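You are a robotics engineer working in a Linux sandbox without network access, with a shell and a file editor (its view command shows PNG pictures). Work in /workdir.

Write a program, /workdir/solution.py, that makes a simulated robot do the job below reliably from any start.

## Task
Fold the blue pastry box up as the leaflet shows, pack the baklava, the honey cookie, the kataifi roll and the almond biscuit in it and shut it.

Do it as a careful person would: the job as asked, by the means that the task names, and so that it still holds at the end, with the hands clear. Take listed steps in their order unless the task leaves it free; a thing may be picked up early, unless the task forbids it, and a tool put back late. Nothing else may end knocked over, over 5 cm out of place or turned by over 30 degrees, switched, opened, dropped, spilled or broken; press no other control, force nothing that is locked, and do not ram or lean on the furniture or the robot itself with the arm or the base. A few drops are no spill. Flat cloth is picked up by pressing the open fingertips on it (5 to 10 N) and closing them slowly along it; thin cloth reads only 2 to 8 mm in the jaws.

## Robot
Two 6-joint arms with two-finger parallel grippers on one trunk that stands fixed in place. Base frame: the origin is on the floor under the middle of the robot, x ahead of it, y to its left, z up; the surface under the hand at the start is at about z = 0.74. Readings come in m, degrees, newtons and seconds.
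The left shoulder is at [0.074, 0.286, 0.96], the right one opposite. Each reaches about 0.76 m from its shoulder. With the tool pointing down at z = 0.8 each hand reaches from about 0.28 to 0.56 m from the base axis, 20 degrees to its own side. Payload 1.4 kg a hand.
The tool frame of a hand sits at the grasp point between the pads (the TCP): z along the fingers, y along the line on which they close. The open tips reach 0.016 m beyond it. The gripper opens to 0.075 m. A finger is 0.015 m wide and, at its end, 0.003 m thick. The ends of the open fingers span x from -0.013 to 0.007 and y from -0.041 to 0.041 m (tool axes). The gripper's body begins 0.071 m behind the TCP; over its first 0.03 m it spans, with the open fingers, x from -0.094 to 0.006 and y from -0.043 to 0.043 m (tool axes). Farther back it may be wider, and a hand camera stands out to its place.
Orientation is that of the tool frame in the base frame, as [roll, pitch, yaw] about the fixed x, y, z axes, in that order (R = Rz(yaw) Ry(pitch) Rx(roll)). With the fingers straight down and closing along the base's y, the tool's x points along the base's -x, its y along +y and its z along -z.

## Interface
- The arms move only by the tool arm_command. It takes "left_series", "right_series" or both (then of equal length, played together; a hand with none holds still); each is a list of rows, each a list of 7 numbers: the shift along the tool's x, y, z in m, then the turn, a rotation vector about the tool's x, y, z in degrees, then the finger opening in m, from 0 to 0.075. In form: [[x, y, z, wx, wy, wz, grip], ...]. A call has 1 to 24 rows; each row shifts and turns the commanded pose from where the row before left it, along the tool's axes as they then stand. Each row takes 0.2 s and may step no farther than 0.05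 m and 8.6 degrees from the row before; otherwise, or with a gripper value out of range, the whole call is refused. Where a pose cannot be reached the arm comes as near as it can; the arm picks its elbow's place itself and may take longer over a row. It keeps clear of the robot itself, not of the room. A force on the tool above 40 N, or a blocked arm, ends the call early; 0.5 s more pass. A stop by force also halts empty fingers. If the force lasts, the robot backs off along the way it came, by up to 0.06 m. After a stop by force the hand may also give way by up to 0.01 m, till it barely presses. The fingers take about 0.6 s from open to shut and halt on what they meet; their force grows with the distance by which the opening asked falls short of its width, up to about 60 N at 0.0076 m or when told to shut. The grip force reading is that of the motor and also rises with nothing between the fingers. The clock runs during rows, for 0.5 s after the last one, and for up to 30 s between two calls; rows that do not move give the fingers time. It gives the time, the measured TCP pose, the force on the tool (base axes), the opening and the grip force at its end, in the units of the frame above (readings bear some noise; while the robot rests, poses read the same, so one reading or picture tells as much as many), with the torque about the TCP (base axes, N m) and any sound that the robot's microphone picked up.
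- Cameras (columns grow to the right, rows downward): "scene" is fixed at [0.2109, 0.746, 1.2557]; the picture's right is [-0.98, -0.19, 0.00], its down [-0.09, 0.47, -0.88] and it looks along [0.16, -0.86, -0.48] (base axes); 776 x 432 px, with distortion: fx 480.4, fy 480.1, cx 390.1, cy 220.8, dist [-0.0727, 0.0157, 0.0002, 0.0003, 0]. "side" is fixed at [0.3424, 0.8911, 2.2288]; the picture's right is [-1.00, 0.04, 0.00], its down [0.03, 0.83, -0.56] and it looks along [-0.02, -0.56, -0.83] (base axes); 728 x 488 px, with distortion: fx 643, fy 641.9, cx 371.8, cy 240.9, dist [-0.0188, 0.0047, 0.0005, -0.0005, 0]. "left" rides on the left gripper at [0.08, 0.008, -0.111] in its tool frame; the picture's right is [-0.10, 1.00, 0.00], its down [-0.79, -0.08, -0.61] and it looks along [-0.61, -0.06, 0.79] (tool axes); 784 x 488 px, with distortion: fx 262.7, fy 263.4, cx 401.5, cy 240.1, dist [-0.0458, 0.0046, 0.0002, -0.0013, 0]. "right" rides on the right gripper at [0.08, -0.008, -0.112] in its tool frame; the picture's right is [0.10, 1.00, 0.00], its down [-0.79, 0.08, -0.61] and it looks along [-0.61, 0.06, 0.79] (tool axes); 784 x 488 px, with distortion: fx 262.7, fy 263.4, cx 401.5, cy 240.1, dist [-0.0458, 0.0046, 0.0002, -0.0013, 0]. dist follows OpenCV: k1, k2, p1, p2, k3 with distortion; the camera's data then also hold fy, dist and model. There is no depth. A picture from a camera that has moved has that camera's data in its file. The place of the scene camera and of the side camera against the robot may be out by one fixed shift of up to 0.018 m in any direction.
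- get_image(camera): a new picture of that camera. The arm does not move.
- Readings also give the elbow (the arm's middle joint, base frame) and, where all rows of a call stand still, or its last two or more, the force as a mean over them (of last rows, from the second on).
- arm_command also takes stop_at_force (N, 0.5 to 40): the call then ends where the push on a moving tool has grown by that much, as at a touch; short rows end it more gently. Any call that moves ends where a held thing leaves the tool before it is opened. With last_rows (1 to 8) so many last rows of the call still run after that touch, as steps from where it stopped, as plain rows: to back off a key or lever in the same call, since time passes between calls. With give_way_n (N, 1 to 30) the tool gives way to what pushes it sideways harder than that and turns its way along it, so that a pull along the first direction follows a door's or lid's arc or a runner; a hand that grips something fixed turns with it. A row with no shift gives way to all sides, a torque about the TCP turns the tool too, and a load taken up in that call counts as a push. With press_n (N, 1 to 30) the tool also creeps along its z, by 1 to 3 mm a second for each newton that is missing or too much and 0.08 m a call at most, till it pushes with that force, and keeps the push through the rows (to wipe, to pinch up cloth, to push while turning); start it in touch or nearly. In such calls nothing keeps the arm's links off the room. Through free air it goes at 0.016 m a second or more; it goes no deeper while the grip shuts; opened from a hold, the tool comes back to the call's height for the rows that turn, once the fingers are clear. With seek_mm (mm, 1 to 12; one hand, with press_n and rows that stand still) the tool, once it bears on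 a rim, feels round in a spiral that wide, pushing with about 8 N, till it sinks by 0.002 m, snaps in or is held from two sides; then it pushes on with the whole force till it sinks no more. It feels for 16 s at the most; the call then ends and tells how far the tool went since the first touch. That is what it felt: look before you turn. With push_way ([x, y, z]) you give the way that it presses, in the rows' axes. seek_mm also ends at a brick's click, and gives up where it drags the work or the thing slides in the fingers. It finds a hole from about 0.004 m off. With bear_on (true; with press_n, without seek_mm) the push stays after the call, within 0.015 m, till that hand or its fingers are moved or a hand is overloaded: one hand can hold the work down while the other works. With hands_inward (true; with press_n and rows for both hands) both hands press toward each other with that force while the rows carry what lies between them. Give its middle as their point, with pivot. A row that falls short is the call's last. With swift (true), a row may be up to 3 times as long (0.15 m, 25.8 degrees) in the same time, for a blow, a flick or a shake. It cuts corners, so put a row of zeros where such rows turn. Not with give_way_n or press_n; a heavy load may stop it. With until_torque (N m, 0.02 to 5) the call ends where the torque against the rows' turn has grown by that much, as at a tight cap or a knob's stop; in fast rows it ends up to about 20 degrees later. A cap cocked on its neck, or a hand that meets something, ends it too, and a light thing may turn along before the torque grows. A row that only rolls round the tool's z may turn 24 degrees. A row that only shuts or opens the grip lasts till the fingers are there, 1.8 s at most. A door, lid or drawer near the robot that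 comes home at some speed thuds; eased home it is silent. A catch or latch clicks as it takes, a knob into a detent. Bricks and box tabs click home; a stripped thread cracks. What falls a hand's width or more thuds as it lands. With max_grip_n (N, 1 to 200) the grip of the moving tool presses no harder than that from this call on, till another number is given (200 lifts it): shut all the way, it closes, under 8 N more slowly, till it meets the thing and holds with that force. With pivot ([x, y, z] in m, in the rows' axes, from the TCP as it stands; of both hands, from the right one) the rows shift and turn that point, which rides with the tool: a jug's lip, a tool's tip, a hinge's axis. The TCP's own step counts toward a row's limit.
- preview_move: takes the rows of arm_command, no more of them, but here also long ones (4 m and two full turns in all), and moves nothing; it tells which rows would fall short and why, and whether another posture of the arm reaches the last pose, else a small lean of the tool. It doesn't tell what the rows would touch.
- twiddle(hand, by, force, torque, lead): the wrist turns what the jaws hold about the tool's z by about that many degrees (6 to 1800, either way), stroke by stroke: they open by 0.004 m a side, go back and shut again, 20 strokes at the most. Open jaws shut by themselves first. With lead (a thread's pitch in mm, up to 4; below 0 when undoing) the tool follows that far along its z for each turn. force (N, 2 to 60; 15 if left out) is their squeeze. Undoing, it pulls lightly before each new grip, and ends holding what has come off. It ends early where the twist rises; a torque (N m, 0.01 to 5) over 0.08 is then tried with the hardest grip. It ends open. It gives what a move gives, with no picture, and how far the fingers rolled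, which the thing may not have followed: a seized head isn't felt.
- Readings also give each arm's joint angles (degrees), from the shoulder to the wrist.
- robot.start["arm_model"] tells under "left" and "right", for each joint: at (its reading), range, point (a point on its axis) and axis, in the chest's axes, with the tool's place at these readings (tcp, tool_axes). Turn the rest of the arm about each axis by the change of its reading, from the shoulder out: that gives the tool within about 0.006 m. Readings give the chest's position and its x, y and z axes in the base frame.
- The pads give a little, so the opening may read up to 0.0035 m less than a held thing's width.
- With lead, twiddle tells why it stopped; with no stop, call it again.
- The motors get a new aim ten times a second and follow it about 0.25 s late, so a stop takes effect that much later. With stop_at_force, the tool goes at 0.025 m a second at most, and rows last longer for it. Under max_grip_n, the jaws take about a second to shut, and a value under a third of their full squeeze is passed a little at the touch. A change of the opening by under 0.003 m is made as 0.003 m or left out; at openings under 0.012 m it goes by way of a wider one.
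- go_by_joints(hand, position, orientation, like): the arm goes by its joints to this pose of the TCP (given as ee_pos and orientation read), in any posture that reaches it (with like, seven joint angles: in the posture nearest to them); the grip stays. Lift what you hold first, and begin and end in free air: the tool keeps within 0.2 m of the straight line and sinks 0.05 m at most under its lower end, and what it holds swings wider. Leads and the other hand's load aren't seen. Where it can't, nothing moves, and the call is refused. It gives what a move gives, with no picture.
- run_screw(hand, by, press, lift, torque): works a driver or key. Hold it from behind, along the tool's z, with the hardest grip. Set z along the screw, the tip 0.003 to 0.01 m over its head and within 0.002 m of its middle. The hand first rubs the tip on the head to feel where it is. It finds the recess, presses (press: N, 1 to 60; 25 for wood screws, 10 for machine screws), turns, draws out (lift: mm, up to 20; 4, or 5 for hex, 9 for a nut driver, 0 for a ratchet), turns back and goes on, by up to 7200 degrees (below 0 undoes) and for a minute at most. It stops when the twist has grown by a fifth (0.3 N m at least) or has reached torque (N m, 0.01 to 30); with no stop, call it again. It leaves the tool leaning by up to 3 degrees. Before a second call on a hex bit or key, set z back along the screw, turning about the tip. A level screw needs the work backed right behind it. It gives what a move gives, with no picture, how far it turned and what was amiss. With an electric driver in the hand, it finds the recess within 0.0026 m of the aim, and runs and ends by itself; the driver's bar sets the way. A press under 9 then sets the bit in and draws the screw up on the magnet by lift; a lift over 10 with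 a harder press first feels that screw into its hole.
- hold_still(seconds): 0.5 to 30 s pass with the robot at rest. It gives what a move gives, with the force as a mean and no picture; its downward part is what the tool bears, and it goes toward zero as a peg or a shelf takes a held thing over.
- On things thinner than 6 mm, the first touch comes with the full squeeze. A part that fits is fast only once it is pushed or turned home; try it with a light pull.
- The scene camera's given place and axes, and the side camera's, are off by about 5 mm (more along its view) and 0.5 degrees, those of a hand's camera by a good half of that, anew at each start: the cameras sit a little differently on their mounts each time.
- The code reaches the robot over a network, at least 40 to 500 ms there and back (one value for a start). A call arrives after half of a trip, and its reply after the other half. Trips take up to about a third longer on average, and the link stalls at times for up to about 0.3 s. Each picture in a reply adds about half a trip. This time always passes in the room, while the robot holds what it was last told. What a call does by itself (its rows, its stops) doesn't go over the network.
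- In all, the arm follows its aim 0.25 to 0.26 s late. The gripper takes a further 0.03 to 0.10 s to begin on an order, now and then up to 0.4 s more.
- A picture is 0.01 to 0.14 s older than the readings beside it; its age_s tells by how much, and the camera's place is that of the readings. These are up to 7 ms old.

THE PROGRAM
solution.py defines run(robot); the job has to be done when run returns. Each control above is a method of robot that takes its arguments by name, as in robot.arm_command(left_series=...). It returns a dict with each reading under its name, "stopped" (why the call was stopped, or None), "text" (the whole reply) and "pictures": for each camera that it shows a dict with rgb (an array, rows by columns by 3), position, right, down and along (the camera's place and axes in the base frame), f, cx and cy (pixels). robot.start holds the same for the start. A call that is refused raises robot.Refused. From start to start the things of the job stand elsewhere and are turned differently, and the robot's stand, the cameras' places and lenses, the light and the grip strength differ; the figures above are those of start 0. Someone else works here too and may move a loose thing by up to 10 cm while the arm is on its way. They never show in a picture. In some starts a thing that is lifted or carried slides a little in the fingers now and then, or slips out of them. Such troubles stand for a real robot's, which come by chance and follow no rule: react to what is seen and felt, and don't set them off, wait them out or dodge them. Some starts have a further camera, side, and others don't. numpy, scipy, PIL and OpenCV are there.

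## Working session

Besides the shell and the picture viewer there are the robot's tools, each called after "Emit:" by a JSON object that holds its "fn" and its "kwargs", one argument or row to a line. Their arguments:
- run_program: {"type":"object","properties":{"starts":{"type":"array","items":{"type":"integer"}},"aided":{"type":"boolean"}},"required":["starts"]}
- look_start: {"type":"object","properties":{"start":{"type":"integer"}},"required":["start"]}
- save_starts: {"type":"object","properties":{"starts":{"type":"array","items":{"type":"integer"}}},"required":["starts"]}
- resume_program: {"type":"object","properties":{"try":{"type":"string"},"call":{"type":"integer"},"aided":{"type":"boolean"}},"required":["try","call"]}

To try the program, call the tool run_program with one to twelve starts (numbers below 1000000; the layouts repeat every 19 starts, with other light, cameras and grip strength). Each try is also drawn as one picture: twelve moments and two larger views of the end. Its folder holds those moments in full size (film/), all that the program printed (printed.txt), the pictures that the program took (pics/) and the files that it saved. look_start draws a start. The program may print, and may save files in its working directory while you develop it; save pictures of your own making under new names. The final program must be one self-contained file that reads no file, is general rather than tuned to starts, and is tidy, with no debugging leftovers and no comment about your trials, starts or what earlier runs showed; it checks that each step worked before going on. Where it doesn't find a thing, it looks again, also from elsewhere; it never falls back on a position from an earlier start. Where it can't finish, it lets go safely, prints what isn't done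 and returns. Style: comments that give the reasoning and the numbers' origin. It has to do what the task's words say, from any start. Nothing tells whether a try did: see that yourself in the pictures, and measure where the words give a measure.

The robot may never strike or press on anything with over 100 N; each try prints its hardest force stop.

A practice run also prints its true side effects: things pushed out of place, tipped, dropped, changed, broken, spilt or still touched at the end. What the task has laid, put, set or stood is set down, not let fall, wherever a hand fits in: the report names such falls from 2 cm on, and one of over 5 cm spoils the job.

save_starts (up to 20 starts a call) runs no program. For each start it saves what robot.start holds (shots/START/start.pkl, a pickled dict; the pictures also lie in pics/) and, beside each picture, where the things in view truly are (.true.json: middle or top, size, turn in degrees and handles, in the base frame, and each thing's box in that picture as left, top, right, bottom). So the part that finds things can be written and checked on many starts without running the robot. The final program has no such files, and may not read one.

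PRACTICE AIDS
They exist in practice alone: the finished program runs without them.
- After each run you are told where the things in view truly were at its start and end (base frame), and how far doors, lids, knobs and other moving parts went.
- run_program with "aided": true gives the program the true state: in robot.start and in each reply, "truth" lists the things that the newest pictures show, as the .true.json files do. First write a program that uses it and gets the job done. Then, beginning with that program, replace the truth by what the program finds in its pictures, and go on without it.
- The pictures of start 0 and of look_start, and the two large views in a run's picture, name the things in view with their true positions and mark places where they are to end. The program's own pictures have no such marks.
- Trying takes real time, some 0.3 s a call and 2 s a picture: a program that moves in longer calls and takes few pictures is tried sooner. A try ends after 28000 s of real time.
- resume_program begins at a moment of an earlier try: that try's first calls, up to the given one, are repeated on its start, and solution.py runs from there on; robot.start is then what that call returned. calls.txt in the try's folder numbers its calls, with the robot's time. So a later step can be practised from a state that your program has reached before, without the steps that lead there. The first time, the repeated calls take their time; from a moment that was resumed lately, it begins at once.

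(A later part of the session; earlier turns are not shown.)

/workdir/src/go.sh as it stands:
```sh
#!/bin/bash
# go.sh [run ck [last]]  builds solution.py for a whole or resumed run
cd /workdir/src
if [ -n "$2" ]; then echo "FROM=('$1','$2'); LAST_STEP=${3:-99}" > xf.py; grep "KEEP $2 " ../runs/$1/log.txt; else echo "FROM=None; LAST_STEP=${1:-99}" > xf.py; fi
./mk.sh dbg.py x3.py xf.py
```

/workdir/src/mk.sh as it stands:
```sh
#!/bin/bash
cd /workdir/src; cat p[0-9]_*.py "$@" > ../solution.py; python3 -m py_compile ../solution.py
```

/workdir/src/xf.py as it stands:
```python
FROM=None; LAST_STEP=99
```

```bash
cd /workdir/src && cat p5_folds.py
```

```text
# ------------------------------------------------------------------- folds
#
# A crease springs back to a little over half of the angle it was bent to, so
# each one is bent well beyond where it is to stay. Flaps are pushed with the
# small force that their crease takes (about 0.45 N m per m of crease): the
# wrists give 6 mm for every newton that is not allowed for.

class Panel:
    """A panel of the carton's right half, in the carton's frame, with the creases
    from the floor out to it at these angles."""

    def __init__(self, name, *angles):
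        carton, link = Carton((0, 0, 0), 90), name
        for angle in angles[::-1]:
            carton.angles[link], link = angle, PANELS[link][0]
        (shift, turn), (_, hinge, axis, _) = carton.frames()[NAMES.index(name)], PANELS[name]
        self.origin = shift + turn @ [*hinge, 0]
        self.along, self.out, self.inward = turn @ abs(axis), turn @ np.cross(Z, axis), turn @ Z

    def at(self, along, out, inward=0):
        """The point so far along the crease, out from it and off the panel's middle."""
        return self.origin + along * self.along + out * self.out + inward * self.inward


def pinch(hand, panel, along, out, slant, gap=0.0006, finger=0, rows=1):
    """The fingers on both faces of a panel, coming over its free edge at a slant."""
    c, s = cos_sin(slant)
    y, z = panel.inward, -c * panel.out - s * panel.along
    return hand.way(panel.at(along, out, finger * HALF_CARD), np.array([np.cross(y, z), y, z]).T,
                    gap, finger, spot=PAD, rows=rows)


def close_on(way):
    """Brings the open fingers to a pinch and shuts them gently."""
    return [way.but(gap=0.04, rows=2), way.but(gap=0.012, rows=3), way.but(rows=2)]


def end_flap(outer, curl):
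    """The inner wall, with the outer one at this angle and both top creases bent by curl in all."""
    return Panel('right inner', outer, curl / 2, curl / 2)


# A step's reach is as for place(); loose are the creases that it may move, and done tells
# whether it took. If the action cannot be rehearsed, another one stands in for it.
Step = namedtuple('Step', 'name action reach loose done rehearsal', defaults=[None])


class Folder(Bench):
    """The folds, in the leaflet's order. Each begins and ends with both hands free."""

    def __init__(self, robot):
        super().__init__(robot)
        self.right, self.left = self.hands[1], self.hands[-1]
        self.tabs = {1: 0, -1: 0}       # how many have clicked in at each end

    def let_go(self):
        """Eases off, opens a little and rises straight out of the carton."""
        for gap, height in ((0, 0), (0.02, 0), (0.02, 0.13)):
            self.move(*[hand.here(max(self.carton.place[2] + height - hand.arm.way.point[2], 0) * Z,
                                  gap=max(hand.arm.way.gap, gap), rows=2) for hand in self.hands.values()],
                      max_grip_n=200)
        self.rig.regain()

    def hold_floor(self, hand, u, force):
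        return [hand.way((0.1, 0, 0.1), lean(90, 35))] + hand.press((u, 0, 0.002), lean(90, 35), force, top=0.07)

    def lift_edge(self, hand, flap, along, length, pitch, rises):
        """Sets the outer fingertip on the table beside a flat flap and pushes it into the
        cut edge; the edge then follows the fingertip up by friction."""
        def tip(angle, out, push, down=0, height=0, attitude=(pitch, 5), rows=1):
            return hand.way(flap(angle).at(along, out) + (height - HALF_CARD) * Z, lean(0, *attitude), 0.04, -1,
                            -push * flap(angle).out - down * Z, rows=rows)

        self.move(tip(0, length + 0.003, 0, height=0.09), tip(0, length + 0.003, 0, height=0.03))
        self.glance()
        beside, edge = length + 0.003, length - 0.002
        self.move(tip(0, beside, 0, height=0.007), tip(0, beside, 0, rows=2), tip(0, beside, 0, 4))
        return [tip(0, edge, 6, 3, rows=4), tip(0, edge, 5, 1.5), tip(0, edge, 5)] + [
            tip(angle, edge, push, attitude=attitude) for angle, push, attitude in rises]

    def raise_back(self):
        """The back wall has no free edge but its ears', so it is turned up by its right
        ear, in strokes of the 52 degrees that the wrist allows."""
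        right = self.right

        def ear(angle, back=0):
            return Panel('right back ear', back, angle)

        def under(angle, out, roll=30, push=0):
            return right.way(ear(angle).at(0.078, out), lean(0, 5, roll), 0.04, -1, -push * ear(angle).out)

        def grip(back, start, angle=60, out=0.026):
            return pinch(right, ear(angle, back), 0.0815, out, start + 6, finger=-1)

        self.move(*self.hold_floor(self.left, 0.02, 14))
        if self.angles['back'] < 12:
            rises = [(angle, 5 if angle < 38 else 1, (5, 5)) for angle in (6, 16, 26, 34, 38)]
            self.move(*self.lift_edge(right, ear, 0.078, 0.049, 5, rises), under(36, 0.057, 8), under(20, 0.062, 20),
                      under(3, 0.059), under(2, 0.051), under(3, 0.044),
                      *[under(angle, 0.04, push=1) for angle in steps(-2, 58, 11)])
        else:
            self.move(*[grip(self.angles['back'], self.angles['back'], 25, out).but(gap=0.04) for out in (0.09, 0.026)])
        for _ in range(3):
            start = max(self.angles['back'], 0)
            peak = min(start + 52, 88)
            self.move(*close_on(grip(start, start)))
            self.move(*[grip(back, start) for back in steps(start, peak, 8)])
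            self.wait(4)
            self.move(*[grip(back, start) for back in steps(peak, peak / 2, 8)],
                      grip(peak / 2, start, 45).but(gap=0.04, rows=3))
            self.angles.update({'back': peak / 2, 'right back ear': 30})
            self.glance('back')
            if peak == 88 or self.angles['back'] < 12:
                break
        self.move(grip(self.angles['back'], start, 45, 0.075).but(gap=0.03))

    def raise_front(self):
        """Pushing the back wall down tips the floor's front up, and a finger goes under the
        front wall. It then bends it right over, to 153 degrees. The two fingertips work
        as near each other as the hands allow, or the carton would turn between them."""
        right, left, back = self.right, self.left, self.angles['back']

        def on_back(angle, off=0.001):
            return left.way(Panel('back', angle).at(0.04, 0.04, off), lean(90, 38, -8))

        def before(v, z=0.009, push=0, rows=1):     # pushed along the table, the tip would jam
            return right.way((0.045, v, z), face(90, -45, 35), 0.075, 1, (0, push, push), rows=rows)

        def behind(angle, share=1):
            out = np.interp(angle, [0, 45, 100], [0.025, 0.032, 0.036])
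            moment = 0.02 + 0.075 * np.radians(max(angle, 24 + 0.47 * angle))
            force = share * moment / max(out, np.interp(angle, [35, 50], [0.048, 0.03]))
            return right.way(Panel('front', angle).at(0.045, out, -0.001),
                             face(90, np.interp(angle, [50, 100, 170], [-45, -25, -18]), np.interp(angle, [50, 100], [35, 40])),
                             np.interp(angle, [30, 100], [0.075, 0.028]), 1, force * Panel('front', max(angle, 45)).inward)

        floor = left.way((0.03, 0.018, 0.002), lean(90, 39, 18), rows=4)
        approach = [right.way((0.15, -0.02, 0.11), lean(45, 25, 10), 0.05),
                    right.way((0.1, -0.1, 0.08), lean(90, 25, -20), 0.075, 1), before(-0.11, 0.03), before(-0.11)]
        if self.angles['front'] < 20:
            self.move(left.way((0.1, 0, 0.1), lean(90, 35)), on_back(back, 0.025), on_back(back, 0.006), *approach)
            self.move(*[on_back(angle) for angle in steps(back, back - 16, 4)])
            self.angles['floor'] = 15
            self.move(before(-0.078, rows=4))
            self.angles['floor'] = 0
            self.move(*[on_back(angle) for angle in steps(back - 16, back + 4, 7)], on_back(back, 0.012),
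                      floor.but(point=floor.point + 0.03 * Z, rows=1), floor)
        else:
            self.move(*[floor.but(point=floor.point + height * Z, rows=1) for height in (0.1, 0.04)], floor)
            self.move(*approach)
        self.move(floor.but(force=-15 * Z), before(-0.078, 0.006, 0.8, 5))
        self.angles['front'] = max(self.angles['front'], 26)
        self.glance()
        self.move(*[behind(angle) for angle in steps(12, 120, 9)])
        self.angles['front'] = 117
        self.glance('front')
        self.move(*[behind(angle) for angle in steps(120, 156, 8)])
        self.wait(6)                    # a crease that is held takes more of a set
        self.move(*[behind(angle, max(angle - 100, 0) / 56) for angle in steps(156, 65, 14)])
        self.move(right.here((0, -0.01, 0.03)), right.way((0.11, -0.09, 0.08), lean(90, 28), 0.02, -1))
        self.angles['front'] = 88

    def fold_ears(self, side):
        """A fingertip sweeps each ear of this end in, to 173 degrees; it stays at about 95."""
        hand = self.hands[side]
        front, back = end_panel('front ear', side), end_panel('back ear', side)

        def at_front(angle, share=1, rise=0):
            ear, knots = Panel('right front ear', min(self.angles['front'], 90), angle), [-55, 0, 30, 60, 90, 120, 150, 175]
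            point = ear.at(-0.0627, 0.037, -np.interp(angle, [0, 90, 180], [0.005, 0.004, 0.005]))
            attitude = [np.interp(angle, knots, values) for values in (
                (45, 15, 0, -10, 0, 15, 25, 30), (28, 31, 33, 28, 15, 2, -5, -10), (5, 25, 28, 30, 30, 30, 30, 30))]
            return hand.way(point + [np.interp(angle, [-55, 0], [0.018, 0]), 0, rise], lean(*attitude),
                            force=share * (0.2 + max(angle, 0) / 100) * ear.inward)

        def at_back(angle, share=1, out=0.037, rise=0, rows=1):
            ear = Panel('right back ear', self.angles['back'], angle)
            point = ear.at(np.interp(angle, [0, 60], [0.0805, 0.0655]), out,
                           -np.interp(angle, [0, 60, 100], [0.009, 0.004, 0.002])) + rise * Z
            return hand.way(np.maximum(point, (-1, -1, 0.003)), lean(0, 20, np.interp(angle, [60, 120], [30, 15])), 0.04, -1,
                            share * (0.2 + angle / 100) * ear.inward, rows=rows)

        def sweep(touch, start, rise):
            self.move(*[touch(angle) for angle in steps(start, 173, 12)])
            self.wait(4)
            self.move(*[touch(angle, max(angle - 100, 0) / 75) for angle in steps(173, 72, 15)], touch(72, 0, rise=rise))

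        self.move(*self.hold_floor(self.hands[-side], 0.04, 12))
        if self.angles['front'] < 70:
            self.stand_front(hand)
        if self.angles[front] < 60:
            self.move(at_front(-55, 0, 0.06), at_front(-55, 0))
            self.glance()
            sweep(at_front, -55, 0.065)
            self.angles[front] = 95
        if self.angles[back] < 60:
            start = self.angles[back] - 5
            self.move(at_back(start, 0, 0.062, 0.05))
            self.glance('back')
            self.move(at_back(start, 0, 0.062, 0.008), at_back(start, 0, 0.06, rows=2), at_back(start, 0, 0.04, rows=3))
            sweep(at_back, start, 0.05)
            self.angles[back] = 95
        self.stand_back(hand)
        self.stand_front(hand)

    def stand_front(self, hand):
        """Folding the ears leans the front wall out; a push stands it up again."""
        def behind(angle, rise=0, push=0, rows=1):
            return hand.way(Panel('front', angle).at(0.06, 0.04, -0.004) + rise * Z, lean(90, 30, -20),
                            force=push * V, rows=rows)

        start = np.clip(self.angles['front'] - 20, 15, 55)
        self.move(behind(start, 0.06), *[behind(angle) for angle in (start, *steps(start, 88, 9))], behind(97, push=0.5, rows=2))
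        self.wait(1)
        self.move(behind(70, rows=2), behind(70, 0.05))
        self.angles['front'] = 84

    def stand_back(self, hand, keep=False):
        """Turns the back wall upright by its folded ear. Unless it is kept there, it springs
        back to about 41 degrees; below 35, the lid's weight would tip the carton over."""
        start = self.angles['back']
        peak = min(start + 54, 91)

        def grip(back, rise=0):
            way = pinch(hand, Panel('right back ear', back, 90), 0.0815, 0.022, start)
            return way.but(point=way.point + rise * Z)

        self.move(grip(start, 0.04).but(gap=0.04), *close_on(grip(start)))
        self.move(*[grip(back) for back in steps(start, peak, 7)])
        self.angles['back'] = peak - 3
        if not keep:
            self.wait(3)
            self.angles['back'] = rest = 0.46 * peak
            self.move(*[grip(back) for back in steps(peak, rest, 8)], grip(rest).but(gap=0.03, rows=3),
                      grip(rest, 0.04).but(gap=0.03))

    def clamp_back(self):
        """The right hand turns the back wall upright, and the left keeps it so by
        pinching the left ear while it holds the floor."""
        right, left = self.right, self.left
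        self.move(left.way((0.12, -0.03, 0.11), lean(45, 30), 0.04), left.way((0.0983, 0, 0.09), lean(0, 38), 0.045),
                  *left.press((0.0983, 0.011, 0.002), lean(0, 40), 10, 0.045, 0.075),
                  right.way((0.11, 0.04, 0.11), lean(0, 5), 0.04))
        self.glance('back')
        if self.angles['back'] < 35:
            self.stand_back(right)
        self.stand_back(right, keep=True)
        self.move(left.here(force=-3 * Z, gap=0.012, rows=4), left.here(force=-3 * Z, gap=0.0006, rows=2),
                  left.here(force=-9 * Z, gap=0.0006, rows=2))
        self.move(right.here(gap=0.03, rows=2), right.here((0, -0.03, 0.05), gap=0.03))

    def clamp_end(self):
        """The right hand pinches the locked right end and holds it down."""
        right = self.right
        self.move(*right.press((0.0981, -0.006, 0.002), lean(0, 33), 2, 0.03, 0.09))
        self.move(right.here(force=-2 * Z, gap=0.014, rows=2), right.here(force=-2 * Z, gap=0.002, rows=3),
                  right.here(force=-9 * Z, gap=0.002, rows=2))

    def curl_end(self, hand):
        """The holding hand leans out by 5 degrees, which lifts the far end flap 26 mm. A finger
        goes under it and pushes it up, so that it stays high enough for both to get behind it."""
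        level = self.rig.arms[-hand.side].way
        tilted = level.but(turn=rot(self.carton.axes @ V, -5 * hand.side) @ level.turn, rows=3)

        def under(u, z, push=0, rows=1):
            return hand.way((u, -0.012, z), lean(0, 18, 30), 0.06, -1, -push * U, rows=rows)

        def behind(outer, curl, out=0.036, off=0.003, push=1):
            flap = end_flap(outer, curl)
            return hand.way(flap.at(-0.012, out, -off), lean(0, np.interp(outer + curl, [0, 80], [20, 30]), 30), 0.04, -1,
                            push * flap.inward)

        self.move(under(0.19, 0.08), under(0.214, 0.05))
        self.glance()
        self.move(tilted, under(0.214, 0.015), under(0.212, 0.006, rows=2))
        self.move(under(0.192, 0.007, 0.5, 4))
        self.move(level.but(rows=4), behind(5, 28, off=0.012).but(rows=3), behind(14, 30, off=0.006), behind(24, 32), behind(35, 34))
        self.move(*[behind(outer, 36) for outer in steps(35, 90, 11)], behind(90, 48, 0.033), behind(90, 62, 0.03))
        self.wait(1)
        self.move(behind(80, 40, push=0), behind(60, 30, push=0), behind(40, 22, push=0))

    def roll_end(self, hand):
        """One finger keeps the outer wall upright while the other rolls the inner wall
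        over the ears; both then squeeze it home, where its two tabs click in."""
        def rolling(outer, curl, out, roll, push, gap=None, off=0.003, rows=1):
            flap, wall = end_flap(outer, curl), Panel('right outer', outer)
            point, turn = flap.at(-0.006, out, -off), face(0, roll, 33)
            gap = gap or (0.0012 + (point - wall.origin) @ wall.inward) / (turn[:, 1] @ wall.inward)
            return hand.way(point, turn, gap, 1, push * np.minimum(flap.inward, (0, 0, 1)), rows=rows)

        def astride(gap, z=0.011, push=0, rows=1):
            return hand.way((0.0981, -0.006, z), lean(0, 33), gap, force=-push * Z, rows=rows)

        self.move(rolling(46, 18, 0.034, 38, 0, 0.01, 0.017))
        self.move(rolling(52, 20, 0.032, 38, 0, 0.02), rolling(70, 28, 0.031, 38, 0.5, 0.04, rows=2),
                  rolling(88, 38, 0.03, 38, 0.5, 0.055, rows=2), rolling(90, 60, 0.03, 36, 1, 0.058, rows=2),
                  rolling(90, 80, 0.031, 34, 1.5, 0.052, rows=2))
        self.move(rolling(90, 98, 0.034, 27, 2), rolling(90, 115, 0.037, 15, 2), rolling(90, 135, 0.04, 3, 2),
                  rolling(90, 152, 0.042, 0, 0.5, off=0.002, rows=2), rolling(90, 162, 0.042, 0, 0, off=0.002))
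        self.move(astride(0.008), astride(0), astride(0, rows=2))
        self.move(astride(0, rows=2), astride(0, 0.008, 6, 3), astride(0, 0.002, 10, 4), max_grip_n=6)
        self.move(hand.here(gap=0.02, rows=3), max_grip_n=200)

    def close_end(self, side):
        hand, names = self.hands[side], [end_panel(name, side) for name in ('outer', 'top', 'inner')]
        (self.clamp_back if side > 0 else self.clamp_end)()
        for _ in range(3):
            if self.angles[names[0]] < 25:
                self.curl_end(hand)
                self.angles.update(zip(names, (48, 10, 10)))
            self.move(hand.way((0.178, -0.006, 0.088), face(0, 30, 33), 0.04, -1),
                      hand.way((0.165, -0.006, 0.105), face(0, 30, 33), 0.02, 1),
                      hand.way((0.185, -0.006, 0.1), face(0, 35, 33), 0.01, 1))
            self.glance(*names)
            if self.angles[names[0]] > 25:
                clicks = self.rig.clicks
                self.roll_end(hand)
                self.tabs[side] += self.rig.clicks - clicks
                self.angles.update(dict.fromkeys(names, 90))
                if self.tabs[side] > 1:
                    self.rigid |= {'front', 'back', end_panel('front ear', side), end_panel('back ear', side), *names}
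                return

    def hold_front(self, hand):
        """Astride the front wall, clear of the lid's wings."""
        return [hand.way((0.12, -0.055, 0.11), lean(90, 40), 0.03),
                *hand.press((0.047, -0.0535, 0.002), lean(90, 35), 12, 0.03, 0.075)]

    def fold_wing(self, side):
        """Turns the wing by a pinch as far as the wrist goes, then squeezes it flat to the lid."""
        hand = self.hands[side]

        def grip(angle, gap=0.0006, along=0.1654, out=0.027, rows=1):
            return pinch(hand, Panel('right wing', back, lid, angle), along, out, 42, gap, rows=rows)

        def squeeze(u, front, behind, push=0, rows=1):
            return hand.way(Panel('lid', back, lid).at(0.0925 + u, 0.055, front), face(90, 90 - back - lid, 50),
                            front + behind, 1, -push * U, spot=(-0.002, 0, 0.015), rows=rows)

        self.move(*self.hold_front(self.hands[-side]), hand.way((0.16, 0, 0.12), lean(30, 35), 0.04))
        self.glance('lid')
        back, lid, start = self.angles['back'], self.angles['lid'], self.angles[end_panel('wing', side)]
        if start < 45:
            self.move(grip(start, 0.04, 0.1834, 0.075), *close_on(grip(start)))
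            self.move(*[grip(angle) for angle in steps(start, 106, 8)])
            self.wait(1)
            self.move(*[grip(angle) for angle in steps(106, 65, 8)], grip(65, 0.03, rows=3), grip(65, 0.03, 0.1734, 0.065))
        self.move(squeeze(0.06, 0.035, 0.015), squeeze(0.035, 0.025, 0.018), squeeze(0.012, 0.025, 0.016),
                  squeeze(0, 0.025, 0.012, 1), squeeze(-0.013, 0.025, 0.007, 1), squeeze(-0.022, 0.022, 0.003, 0.5),
                  squeeze(-0.027, 0.012, 0.002, rows=2), squeeze(-0.028, 0.004, 0.001, rows=2))
        self.wait(2)
        self.move(squeeze(-0.024, 0.022, 0.006, rows=2), squeeze(-0.01, 0.028, 0.012), squeeze(0.03, 0.028, 0.016))
        self.angles[end_panel('wing', side)] = 98

    def fold_tuck(self):
        """Bends the tuck flap to 115 degrees. Half of that turn comes from leaning the lid
        back, which also leaves the box open for packing."""
        def grip(lid, tuck, gap=0.0006, out=0.024, rows=1):
            return pinch(self.right, Panel('tuck', self.angles['back'], lid, tuck), 0.03, out, 22, gap, rows=rows)

        self.move(*self.hold_front(self.left), self.right.way((0.14, 0.02, 0.21), lean(90, 35, -5), 0.05))
        self.glance('lid')
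        start = np.array([self.angles['lid'], max(self.angles['tuck'], 10)])
        self.move(grip(*start, 0.05, 0.07), *close_on(grip(*start)))
        self.move(*[grip(*start + t * ((-65, 115) - start)) for t in steps(0, 1, 0.1)])
        self.angles.update(lid=-65, tuck=115)
        self.wait(2)
        self.move(*[grip(-65 + 28 * t, 115 - 50 * t) for t in steps(0, 1, 0.2)], grip(-37, 65, 0.04, rows=3),
                  grip(-37, 65, 0.04, 0.07))
        self.move(self.right.way((0.17, 0.03, 0.22), lean(60, 25), 0.04))
        self.angles.update(lid=-29, tuck=61)

    def folds(self):
        """The folds as steps. Their reach is where the joints allow them."""
        def bent(least, *names):
            return lambda: min(self.angles[name] for name in names) > least

        square, roomy = ((-5, 5), 0.41, 0), ((-10, 10), 0.43, 0)
        folds = [Step('raise the back wall', self.raise_back, ((-5, 20), 0.41, 0.004),
                      ['back', 'right back ear'], bent(30, 'back')),
                 Step('raise the front wall', self.raise_front, ((0, 40), 0.44, 0.002), ['back', 'front'], bent(75, 'front'))]
        for side in (1, -1):
            ears = [end_panel('front ear', side), end_panel('back ear', side)]
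            folds.append(Step('fold in the ' + end_panel('ears', side), partial(self.fold_ears, side), square,
                              ['back', 'front'] + ears, lambda ears=ears: bent(62, 'front', *ears)() and not self.tipped))
        for side in (1, -1):
            end = [end_panel(name, side) for name in ('outer', 'top', 'inner')]
            folds.append(Step('lock the ' + end_panel('end', side), partial(self.close_end, side), square,
                              ['back', 'lid'] + end, lambda side=side, end=end: self.tabs[side] > 1 and bent(60, *end)()))
        for side in (-1, 1):
            wing = end_panel('wing', side)
            folds.append(Step('fold the ' + wing, partial(self.fold_wing, side), roomy, ['lid', wing], bent(85, wing)))
        return folds + [Step('fold the tuck flap', self.fold_tuck, roomy, ['lid', 'tuck'], bent(50, 'tuck'))]

    def attempt(self, step):
        """Does a step, looks at what came of it, and repeats it up to four times."""
        for _ in range(5):
            try:
                self.place(step.rehearsal or step.action, *step.reach)
                step.action()
            except Trouble as trouble:
                print('Trouble:', trouble)
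            self.let_go()
            self.inspect(*step.loose)
            if step.done():
                return
        raise Trouble('it did not take in five tries')
```

```bash
cd /workdir/src && cat p6_pastries.py p7_pack.py dbg.py x3.py
```

```text
# ---------------------------------------------------------------- pastries

PIXEL = 0.002                           # of the maps in which pastries are sought
FOOD_LEVEL = 0.018                      # halfway up what shows above the paper case


class Pastry:
    """A pastry's foot, the direction of its long side, and how plainly it was seen."""

    def __init__(self, place, yaw, contrast, colours):
        self.place, self.yaw, self.contrast = place, yaw, contrast
        self.paleness, self.brightness, self.redness = colours[0], colours[1], colours[3] / max(colours[2], 0.1)
        self.doubted = self.packed = False

    def distance(self, other):
        return np.linalg.norm((self.place - other.place)[:2])


def square(half):
    side = np.arange(-int(half / PIXEL), int(half / PIXEL) + 1) * PIXEL
    return np.stack(np.meshgrid(side, side, indexing='ij'), -1)


def oval(points, yaw, length, width):
    """Which points lie in a box with rounded corners about the origin."""
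    return (abs(points @ rot(Z, yaw)[:2, :2] / [length / 2, width / 2]) ** 3).sum(-1) < 1


def least_warm(views, points):
    """Each point's colours in the view where it is least warm (the wood's warmth being 1,
    unseen points' 9). That removes glare, and warm things at other levels."""
    layers = []
    for view in views:
        view.locate()
        colours, pixels = view.colours(), view.project(points)
        colours[..., 2:] /= np.median(colours[is_wood(colours), 2]) if is_wood(colours).any() else 90
        layers.append(sample(cv2.GaussianBlur(colours, (0, 0), 0.8), pixels))
        clear = 1 - cv2.dilate(view.own_hand(), np.ones((17, 17))).astype(np.float32)
        layers[-1][sample(clear, pixels) < 0.99, 2] = 9
    layers = np.array(layers)
    return np.take_along_axis(layers, layers[..., 2:3].argmin(0)[None], 0)[0]


def pastry_scores(warmth, yaw):
    """By how much a pastry-sized core is warmer than what is on each side of it: its
    case with the dark gap inside, or else the dish."""
    def mean(part):
        return cv2.filter2D(warmth, -1, (part / part.sum()).astype(np.float32))

    near = square(0.037)
    along, across = np.moveaxis(near @ rot(Z, yaw)[:2, :2], 2, 0)
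    sector = (np.degrees(np.arctan2(1.7 * across, along)) + 30) % 360 // 60
    core, *rims = [oval(near, yaw, 0.04 + more, 0.017 + more) for more in (0, 0.012, 0.02, 0.029)]
    around = [np.minimum(*[mean(outer & ~inner & (sector == i)) for inner, outer in zip(rims, rims[1:])])
              for i in range(6)]
    return np.minimum(mean(core & (along > 0)), mean(core & (along < 0))) - np.sort(around, 0)[-2:].mean(0)


def find_pastries(views, middle, reach):
    """The pastries within reach of a point at their foot's level, the plainest first."""
    cells = square(reach + 0.04)
    colours = least_warm(views, middle + np.dstack([cells, np.full(cells.shape[:2], FOOD_LEVEL)]))
    seen = colours[..., 2] < 9
    warmth = np.where(seen, np.clip(colours[..., 2], 0, 1), 0.5).astype(np.float32)
    scores = np.array([pastry_scores(warmth, yaw) for yaw in range(0, 180, 10)])
    best, found = scores.max(0) * seen * (abs(cells) < reach).all(2), []
    while best.max() > 0.15:
        cell = np.unravel_index(best.argmax(), best.shape)
        at, yaw = cells[cell], 10 * scores.argmax(0)[cell]
        level = np.median(warmth[oval(cells - at, yaw, 0.04, 0.017)]) - 0.5 * best[cell]
        for _ in range(3):
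            blob = oval(cells - at, yaw, 0.062, 0.038) & (warmth > level)
            at, (x, y) = cells[blob].mean(0), np.linalg.eigh(np.cov(cells[blob].T))[1][:, 1]
            yaw = np.degrees(np.arctan2(y, x))
        # A strip of bare table between two things goes on beyond a pastry's size.
        leak = (warmth > level)[oval(cells - at, yaw, 0.072, 0.048) & ~oval(cells - at, yaw, 0.064, 0.04)].mean()
        found.append(Pastry(middle + [*at, 0], yaw, best[cell] * (1 - min(leak, 0.7)), np.median(colours[blob], 0)))
        best[oval(cells - at, yaw, 0.09, 0.06) | oval(cells - cells[cell], 0, 0.02, 0.02)] = 0
    return sorted(found, key=lambda pastry: -pastry.contrast)


# ------------------------------------------------------- packing and shutting

PASTRIES = ['baklava', 'honey cookie', 'kataifi roll', 'almond biscuit']
DISH_LEVEL = 0.005                      # a dish's well, above the table
GRIP_LEVEL = 0.018                      # the pads above a pastry's foot: the tips then clear the dish
SOFT_GRIP = 4                           # food dents from 7 N on

# Each hand's places (u, v) in the box. The row is staggered, so that a finger never
# has to go into the 7 mm between two pastries. The further two are the other hand's.
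SLOTS = [(0.022, 0.02), (0.061, -0.014), (-0.022, 0.02), (-0.061, -0.014)]

# Balls that cover a hand behind its fingers: their middles in tool axes, and radii.
HULL = np.array([(0.09, 0, -0.12, 0.028), (0.04, 0, -0.125, 0.02), (-0.044, 0, -0.12, 0.035), (-0.044, 0, -0.19, 0.04)]
                + [(x, y, -0.07, 0.02) for x in (-0.08, -0.005) for y in (-0.035, 0.035)])


class Packer(Folder):
    """Finds the pastries, sets them in the box and shuts it."""

    def __init__(self, robot):
        super().__init__(robot)
        self.pastries, self.filled, self.fixtures = {}, [], None

    def list_pastries(self):
        """Takes the four plainest on both sides of the box, and tells them by colour."""
        views, level = self.overview, self.carton.place[2] + DISH_LEVEL
        for out in (0.34, 0.42, None):
            found = sorted((pastry for side in (1, -1) for pastry in find_pastries(
                [view for view in views if view.arm.side == side], np.array([0.44, -0.39 * side, level]), 0.26)),
                key=lambda pastry: -pastry.contrast)[:4]
            if len(found) == 4 and found[3].contrast > 0.27:
                break
            if not out:
                raise Trouble('there are not four pastries in sight')
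            views = self.views([(0.33, out, 0.2, (0, 0, 0)), (0.43, out, 0.19, (55, 10, 0)), (0.47, out, 0.19, (-25, 15, 0))])
        rims = GRID[(self.table.room < 0) & (self.table.room > -1.5 * CELL) & (GRID[..., 0] > 0.2)]
        self.fixtures = rims[cdist(rims, [pastry.place[:2] for pastry in found]).min(1) > 0.11]    # not the dishes
        for index, mark in ((3, 'paleness'), (1, 'redness'), (0, 'brightness'), (2, 'contrast')):
            self.pastries[PASTRIES[index]] = found.pop(np.argmax([getattr(pastry, mark) for pastry in found]))

    def hazard(self, ways):
        """Zero if these waypoints keep clear of joint limits, the robot's trunk and
        shoulder, the carton, and things that may be tall; else the more, the worse."""
        path, margin = trace(ways[0].arm, ways)
        balls = np.vstack([way.tcp() + HULL[:, :3] @ way.turn.T for way, _ in path])
        (x, y, z), radii = balls.T, np.tile(HULL[:, 3], len(path))
        room = np.minimum(np.hypot(x - 0.074, abs(y) - 0.286) - 0.06,
                          cdist(balls, self.carton.place + self.carton.edges() @ self.carton.axes.T).min(1)) - radii
        room = np.r_[room, [0.004 + trunk_room(guard_balls(*way.arm.chain(q)[:2])) for way, q in path]]
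        beside = cdist(balls[:, :2], self.fixtures).min(1, initial=1) + 0.25 * (z - self.carton.place[2]) - radii
        return 0.2 * max(2 - margin, 0) + 300 * max(0.008 - room.min(), 0) + np.clip(20 * (0.015 - beside.min()), 0, 0.6)

    def seek(self, hand, pastry):
        """Looks for a pastry from three sides, up to 13 cm around its last place.
        Tells whether it has moved."""
        x, out, views = pastry.place[0], np.clip(-hand.side * pastry.place[1], 0.1, 0.44), []
        self.move(hand.here(max(self.carton.place[2] + 0.15 - hand.arm.way.point[2], 0) * Z))
        for yaw in (-30, 15, 65):
            poses = [hand.over_table(max(x - short, 0.3), out, 0.17, (yaw, pitch, 0))
                     for short, pitch in ((0, 0), (0.04, 8), (0.08, 20), (0.14, 25), (0.2, 25), (-0.06, -12))]
            self.move(poses[np.argmin([self.hazard([pose]) + 0.1 * i for i, pose in enumerate(poses)])])
            views.append(View(self.robot, hand.arm))
        others = [other for other in self.pastries.values() if other is not pastry]
        found = [seen for seen in find_pastries(views, pastry.place, 0.13)
                 if min(map(seen.distance, others)) > 0.02 and abs(seen.paleness - pastry.paleness) < 0.12]
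        if not found:
            raise Trouble('a pastry is not to be seen')
        moved, pastry.place, pastry.yaw = pastry.distance(found[0]) > 0.007, found[0].place, found[0].yaw
        return moved

    def plan_grip(self, hand, pastry):
        """The waypoints beside the box, above the pastry and on its long sides, and the
        hand's pitch. The jaws turn a pastry that lies up to 25 degrees askew in them."""
        u = ((pastry.place - self.carton.place) @ self.carton.axes)[0]
        level = self.carton.place[2] + (0.063 if abs(u) > 0.17 else 0.09)      # over its neighbour, or over the walls
        near = [(other.place - pastry.place + along * rot(Z, other.yaw) @ U) @ rot(Z, pastry.yaw)
                for other in self.pastries.values() if other is not pastry for along in (-0.012, 0, 0.012)]
        # The neighbour is 16 mm thick about those points, and a finger needs 8 mm.
        gap = np.clip(2 * (min([abs(y) for x, y, _ in near if abs(x) < 0.03] + [1]) - 0.024), 0.044, 0.056)
        plans = []
        for yaw, twist, pitch in itertools.product((0, 180), (0, -25, 25), (28, 20, 36, 10, 0)):
            grip = Way(hand.arm, pastry.place + GRIP_LEVEL * Z, tool(pastry.yaw + yaw + twist, pitch), gap, spot=PAD, rows=2)
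            ways = [hand.way((0.17, -0.015, level - self.carton.place[2]), lean(0, max(pitch, 22)), gap, spot=PAD),
                    grip.but(point=np.r_[grip.point[:2], level], rows=1), grip]
            plans.append((self.hazard(ways[1:]) + 0.025 * (abs(twist) + abs(pitch - 28)), ways, pitch))
        return min(plans, key=lambda plan: plan[0])[1:]

    def reach_for(self, hand, pastry):
        """Brings the open hand above the pastry and sees that it is still there. That last
        look is along the pastry, so it can only better the aim sideways."""
        for attempt in range(4):
            settled = pastry.doubted and not self.seek(hand, pastry) and attempt > 0
            pastry.doubted = True
            self.move(hand.way((0.19, -0.015, 0.13), lean(0, 25), 0.056, spot=PAD))
            (beside, above, grip), pitch = self.plan_grip(hand, pastry)
            self.move(above.but(point=above.point + 0.02 * Z), above)
            for seen in find_pastries([View(self.robot, hand.arm)], pastry.place, 0.025)[:1]:
                if seen.distance(pastry) < 0.011:
                    across = grip.turn[:, 1]
                    grip.point, settled = grip.point + 0.7 * across * (across @ (seen.place - pastry.place)), True
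            if settled:
                return beside, above, grip, pitch
        raise Trouble('the pastry does not stay where it is seen')

    def pack(self, name):
        """Carries a pastry low over the table, should it slip, and sets it down in the box."""
        if not self.pastries:
            self.list_pastries()
        pastry = self.pastries[name]
        hand = self.hands[1 if pastry.place[1] < self.carton.place[1] else -1]
        arm, (u, v) = hand.arm, next((u, v) for u, v in SLOTS if (hand.side * u, v) not in self.filled)
        beside, above, grip, pitch = self.reach_for(hand, pastry)
        self.move(grip.but(point=grip.point + 0.012 * Z, rows=1), grip, max_grip_n=SOFT_GRIP)
        self.move(grip.but(gap=0, rows=1), grip.but(gap=0))

        def over(z, share=1, rows=1):   # the hand leans away from the lid, and a little from the end wall
            return hand.way((u, share * v, z), face(0, -4 * (u > 0.04), max(pitch, 22)), spot=PAD, rows=rows)

        # It is let go 3 mm above the floor, so as never to be pressed on it.
        down = 2 * HALF_CARD + GRIP_LEVEL + 0.003 + 0.024 * cos_sin(max(22 - pitch, 0))[1]
        above, beside, self.rig.carrying = above.but(gap=0), beside.but(gap=0), True
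        try:
            for leg in ([], [above.but(rows=3)], [beside], [hand.way((0.15, -0.015, 0.092), lean(0, max(pitch, 22)), spot=PAD),
                                                            over(0.092, 0), over(0.06, 0.3), over(0.05), over(down, rows=4)]):
                if leg:
                    self.move(*leg)
                if not 0.02 < arm.width < 0.043:
                    raise Trouble('the %s is not in the fingers' % name)
        except Trouble:
            if 0.02 < arm.width < 0.043:
                self.move(hand.here(max(above.point[2] - arm.way.point[2], 0) * Z, gap=0), above, grip.but(gap=0, rows=3))
            raise
        finally:
            pastry.place[:2], self.rig.carrying = arm.way.point[:2], False
            gap = np.clip(arm.width + 0.007, 0.036, 0.075)
            self.move(hand.here(gap=gap), hand.here(gap=gap, rows=2), hand.here(0.03 * Z, gap=gap, rows=3))
        self.move(hand.here((0, -0.02 - v, 0.04)), hand.way((u, -0.02, 0.15), lean(0, 10), 0.075))
        pastry.yaw = self.carton.yaw
        if any(seen.distance(pastry) < 0.016 for seen in find_pastries([View(self.robot, arm)], pastry.place, 0.025)):
            pastry.packed = True
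            self.filled.append((hand.side * u, v))

    def shut_lid(self):
        """The right hand's rear finger swings the lid forward. Its front finger then bends
        the tuck flap in and steers it behind the front wall, and the rear one presses the
        lid home. The left hand holds the box by the top of its end wall."""
        right, left, half = self.right, self.left, 44

        def on_lid(lid, out, roll, push, gap=0.075, off=HALF_CARD, rise=0, rows=1):
            top = Panel('lid', 90, lid)
            return right.way(top.at(-0.01, out, -off) + rise * Z, face(90, roll, 30), gap, -1, push * top.inward, rows=rows)

        def on_tuck(lid, tuck, roll, share, play, out=0.032):
            """With the force that balances the moments of both creases."""
            top, flap = Panel('lid', 90, lid), Panel('tuck', 90, lid, tuck)
            point = flap.at(-0.01, out, -0.001)
            force = np.linalg.solve([np.cross(U, point - panel.origin)[1:] for panel in (top, flap)],
                                    [0.07, share * np.interp(tuck, [55, 65, 108], [0, 0.022, 0.072])])
            gap = ((point - flap.origin) @ top.inward + play) / cos_sin(lid + roll)[0]
            return right.way(point, face(90, roll, 30), gap, 1, (0, *force))

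        def on_end(rise, push=0, rows=1):       # the outer fingertip hooks over the wall's edge
            return left.way((0.0965, 0, 0.052 + rise), face(0, 35, 30), 0.005, 1, -push * Z, rows=rows)

        start = self.angles['lid']
        self.move(left.way((0.15, -0.04, 0.11), lean(45, 35), 0.02), left.way((0.12, 0, 0.09), face(0, 35, 30), 0.02),
                  on_end(0.014), right.way((0.12, 0, 0.22), lean(70, 30), 0.075))
        self.glance()
        self.move(on_end(0.006), on_end(0, rows=2), on_end(0, 3, 2), on_end(0, 9, 3))
        if self.rig.script is None and np.linalg.norm(left.arm.miss()) > 0.015:
            raise Trouble('the finger slid off the end wall')
        if start < 58:                  # beyond that, the tuck flap is in already
            self.move(on_lid(start, 0.095, -5, 0, off=0.022, rise=0.07), on_lid(start, 0.095, -5, 0, off=0.022))
            self.move(*[on_lid(lid, 0.09, np.interp(lid, [0, half], [-5, 18]), 0.9) for lid in steps(start, half, 9)],
                      on_lid(half, 0.09, 18, 0.9, 0.043, rows=4), on_lid(half, 0.09, 18, 0.9, 0.043), max_grip_n=10)
            self.move(*[on_tuck(half, tuck, np.interp(tuck, [61, 115], [4, -20]), 1, 0.003) for tuck in steps(55, 115, 9)])
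            self.move(*[on_tuck(lid, 115, np.interp(lid, [half, 66], [-20, -32]), 0.2, 0.001) for lid in steps(half, 62, 6)])
            self.move(on_tuck(66, 115, -32, 0.2, 0.001), on_tuck(71, 112, -28, 0.2, 0.001, 0.028))
        else:
            self.move(on_lid(start, 0.078, -8, 0, 0.05, rise=0.04))
        self.move(on_lid(73, 0.078, -8, 1, 0.036, rows=3), on_lid(82, 0.078, 0, 1.5, 0.05, rows=3),
                  on_lid(90, 0.078, 0, 2, 0.05, rows=2), on_lid(90, 0.078, 0, 5, 0.05, rows=2))
        self.wait(3)
        self.angles.update({'lid': 89, 'tuck': 90, 'left wing': 90, 'right wing': 90})

    def hover(self):
        """Where packing takes the hands nearest to the trunk."""
        self.move(*[hand.way((0.061, -0.014, 0.02), lean(0, 36), spot=PAD) for hand in self.hands.values()])

    def jobs(self):
        packing = [Step('pack the ' + name, partial(self.pack, name), ((-10, 10), 0.43, 0), ['lid'],
                        lambda name=name: name in self.pastries and self.pastries[name].packed, self.hover)
                   for name in PASTRIES]
        return self.folds() + packing + [Step('shut the lid', self.shut_lid, ((-10, 5), 0.42, 0), ['lid', 'tuck'],
                                              lambda: min(self.angles['lid'], self.angles['tuck'] + 5) > 84)]

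    def prepare(self, first):
        """Calibrates from high up, slides the blank to the first step's place, and calibrates there."""
        self.survey()
        self.place(first.action, *first.reach)
        self.calibrate(LOW_POSES, self.carton.place[1], (0.006, 1.2))


def run(robot):
    packer = Packer(robot)
    left = packer.jobs()
    try:
        packer.prepare(left[0])
        while left:
            packer.attempt(left[0])
            left.pop(0)
        print('The box is folded, packed and shut.')
    except (Trouble, robot.Refused) as trouble:
        print('Gave up: %s. Not done: %s.' % (trouble, ', '.join(step.name for step in left)))
        try:
            packer.let_go()
        except (Trouble, robot.Refused) as trouble:
            print('The hands could not be lifted clear: %s.' % trouble)


# ======================================================= development only
import pickle, time, traceback, os, glob
np.set_printoptions(precision=4, suppress=True, linewidth=200)
LOG = open('log.txt', 'w')
def say(*a): LOG.write(' '.join(map(str, a)) + '\n'); LOG.flush()
def I(x, k=1): return np.round(np.array(x) * k).astype(int).tolist()
SHORT = {n: ''.join(w[0] for w in n.split()) + ('' if ' ' in n else n[1]) for n in NAMES}
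class Spy:
    """records every reply (pictures stay in pics/) and keeps the newest truth"""
    def __init__(s, robot, n=0):
        s.r, s.start, s.n, s.rec, s.truth, s.Refused = robot, robot.start, n, [], {}, getattr(robot, 'Refused', Exception)
        s.gauge, s.fresh, s.said, s.clock = None, set(), {}, 0; s.note('start', robot.start)
    def note(s, name, r):
        if name in ('start', 'get_image'): s.fresh = s.fresh | {t['name'] for t in r.get('truth') or []}
        else: s.fresh = set()
        for t in r.get('truth') or []: s.truth[t['name']] = t
        s.clock = r.get('clock', s.clock)
        s.rec.append((name, {k: ({c: {a: b for a, b in p.items() if a != 'rgb'} for c, p in v.items()} if k == 'pictures' else v) for k, v in r.items()}))
        if r.get('stopped'): say('  STOP', s.n, str(r['stopped'])[:110])
        if 'heard' in r.get('text', ''): say('  ', s.n, re.findall('heard:.*', r['text']))
    def __getattr__(s, name):
        if name.startswith('__'): raise AttributeError(name)
        def call(**k):
            r = getattr(s.r, name)(**k); s.n += 1; s.note(name, r); return r
        return call
    def save(s): pickle.dump(s.rec, open('rec.pkl', 'wb'))
def true_carton(spy):
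    t = spy.truth.get('blue pastry box')
    if not t: return None
    a = np.radians(t['yaw']); num = den = 0; ang = dict.fromkeys(NAMES, 0.0); fresh = set()
    for n, x in spy.truth.items():
        if 'now' in x and n.startswith('blue pastry box '):
            k = n[16:]; key = k.replace('lid wing', 'wing').replace('wall top', 'top').replace(' wall', '').replace(' flap', ''); ang[key] = x['now']
            if n in spy.fresh: fresh.add(key)
            r0 = {'left outer wall': (-0.1005, 0), 'right outer wall': (0.1005, 0), 'front wall': (0, -0.0535), 'back wall': (0, 0.0535)}.get(k)
            if r0 and n in spy.fresh:
                r0 = rot(Z, t['yaw'])[:2, :2] @ r0; e = np.array(x['pivot'][:2]) - t['centre'][:2] - r0; num += r0[0] * e[1] - r0[1] * e[0]; den += r0 @ r0
    c = Carton([*t['centre'][:2], 0.74], wrap(np.degrees(a + num / (den + 0.01)) + 90), ang); c.fresh = fresh
    return c
def gauged(spy, p):
    (t, ty), (m, my) = spy.gauge; return m + rot(Z, my - ty) @ (np.r_[p[:2], t[2]] - t)
def versus(b):
    T = true_carton(b.robot); c = b.carton
    if T is None or b.robot.gauge is None: return 'at %s %.1f %s' % (I(c.place[:2], 1e3), c.yaw, ' '.join('%s%d' % (SHORT[n], a) for n, a in c.angles.items() if abs(a) > 5))
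    (t, ty), (m, my) = b.robot.gauge
    return 'at %s %.1f err %s %.1f  %s' % (I(c.place[:2], 1e3), c.yaw, I((c.place - gauged(b.robot, T.place))[:2], 1e3), wrap(c.yaw - T.yaw - my + ty),
        ' '.join('%s%.0f%s' % (SHORT[n], c.angles[n], '/%.0f' % T.angles[n] if n in T.fresh else '') for n in NAMES if abs(c.angles[n] - b.robot.said.get(n, 0)) > 6 or (n in T.fresh and abs(T.angles[n] - c.angles[n]) > 6)))
def watch(cls, name, after):
    f = getattr(cls, name)
    def g(s, *a, **k):
        r = f(s, *a, **k); after(s, r, *a, **k); return r
    setattr(cls, name, g)
LAST = [None]
watch(Fit, 'refine', lambda f, r, *a: LAST.__setitem__(0, f))
def on_fit(b, ok, views, loose, reach):
    f = LAST[0]
    say(' look%d' % len(views) if ok < GOOD_FIT else ' NOFIT%d' % len(views), b.robot.n, 'm%d/%.0f' % (f.matches, f.misfit() * 1e3), versus(b)); b.robot.said = dict(b.angles)
def prior(f):
    def g(b, views, loose, reach):
        b.robot.rec.append(('fit', dict(n=len(views), loose=loose, reach=reach, carton=vars(b.carton.copy()), views=[(v.exerted, v.width, v.slack) for v in views if v], errors={k: a.errors.copy() for k, a in b.rig.arms.items()}, gauge=b.robot.gauge))); return f(b, views, loose, reach)
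    return g
Bench.fit = prior(Bench.fit)
def keep(b, name):
    say('KEEP', name, b.robot.n, 't=%.0f' % b.robot.clock)
    pickle.dump(dict(arms={k: {**vars(a), 'way': {**vars(a.way), 'arm': None}} for k, a in b.rig.arms.items()}, carton=vars(b.carton), table=vars(b.table), gauge=b.robot.gauge, n=b.robot.n,
        more={k: {n: vars(p) for n, p in v.items()} if k == 'pastries' else v for k, v in vars(b).items() if k in ('tabs', 'rigid', 'filled', 'pastries', 'fixtures')}), open('ck_%s.pkl' % name, 'wb'))
def restore(robot, cls, run, name):
    d = pickle.load(open('/workdir/runs/%s/ck_%s.pkl' % (run, name), 'rb')); first = pickle.load(open('/workdir/shots/0/start.pkl', 'rb'))
    spy = Spy(robot, d['n']); spy.start = first; b = cls(spy); spy.gauge = d['gauge']
    for k, a in b.rig.arms.items(): vars(a).update(d['arms'][k]); a.way = Way(**{**d['arms'][k]['way'], 'arm': a})
    b.carton.place, b.carton.yaw = d['carton']['place'], d['carton']['yaw']; b.angles.update(d['carton']['angles']); vars(b).update(d['more'])
    b.pastries = {n: (lambda p: (vars(p).update(v), p)[1])(Pastry.__new__(Pastry)) for n, v in b.pastries.items()}; b.overview = [None] * len(b.pastries)
    b.table = Table.__new__(Table); vars(b.table).update(d['table']); spy.rec.append(('restore', d)); return b
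print = say
def on_cal(b, views, *a):
    T = true_carton(b.robot); say(' cal', len(b.calibration.sights), I(b.carton.place, 1e3), round(b.carton.yaw, 1), T and (I(b.carton.place - T.place, 1e3), round(wrap(b.carton.yaw - T.yaw), 1)))
    if T: b.robot.gauge = (T.place, T.yaw), (b.carton.place.copy(), b.carton.yaw)
watch(Bench, 'fit', on_fit); watch(Bench, 'calibrate', on_cal)
watch(Bench, 'slide', lambda b, r, route: say(' slid', len(route), 'to', I(b.carton.place[:2], 1e3), b.carton.yaw, 'goal', I(route[-1] * [1e3, 1e3, 1])))
SPY = [None]
_fp = find_pastries
def find_pastries(views, middle, reach):
    found = _fp(views, middle, reach); spy = SPY[0]; out = []
    for p in found[:4]:
        d = [(np.linalg.norm((p.place - gauged(spy, spy.truth[n]['centre']))[:2]), n) for n in PASTRIES if n in spy.truth and spy.gauge]
        e, n = min(d) if d else (1, '')
        out.append('%s %s %d' % (n[:3], I((p.place - gauged(spy, spy.truth[n]['centre']))[:2], 1e3), wrap(p.yaw - spy.truth[n]['yaw'] - spy.gauge[1][1] + spy.gauge[0][1], 180)) if e < 0.03 else '?%s %d' % (I(p.place[:2], 1e3), p.yaw))
        out[-1] += ' c%.2f' % p.contrast
    say(' find%d' % len(views), spy.n, ' | '.join(out)); return found
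_init = Spy.__init__
def init(s, *a): _init(s, *a); SPY[0] = s
Spy.__init__ = init
watch(Packer, 'plan_grip', lambda b, r, hand, p: say(' plan', I(p.place[:2], 1e3), 'yaw', round(wrap(p.yaw, 180)), 'tool', round(np.degrees(np.arctan2(-r[0][2].turn[0, 1], r[0][2].turn[1, 1]))), 'pitch', r[1], 'gap', I(r[0][2].gap, 1e3), 'haz %.2f' % b.hazard(r[0][1:])))
watch(Packer, 'list_pastries', lambda b, r: say(' listed', *['%s %s' % (n[:3], I(p.place[:2], 1e3)) for n, p in b.pastries.items()]))
def on_pack(b, r, name):
    t, T = b.robot.truth.get(name), true_carton(b.robot)
    if t: say(' in box', name, I((t['centre'] - T.place) @ T.axes, 1e3), round(wrap(t['yaw'] - T.yaw, 180)), t.get('tilt', ''))
watch(Packer, 'pack', on_pack)
def go(b,first=0,last=99):
    for i,step in enumerate(b.jobs()):
        if first<=i<=last: keep(b,str(i)); say('#',step.name); b.attempt(step)
    keep(b,str(min(last,i)+1))
def run(robot):
    b=restore(robot,Packer,*FROM) if FROM else Packer(Spy(robot))
    try:
        if not FROM: b.prepare(b.jobs()[0])
        elif not b.overview: b.overview=b.views(HIGH_POSES[1:]); b.inspect(*(['back','front'] if int(FROM[1])<5 else []))
        go(b,int(FROM[1]) if FROM else 0,LAST_STEP)
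    except Exception: say(traceback.format_exc()[-500:])
    finally: b.robot.save()
```

```bash
cd /workdir/src && ./go.sh && wc ../solution.py
```

```text
  1904  12621 104678 ../solution.py
```

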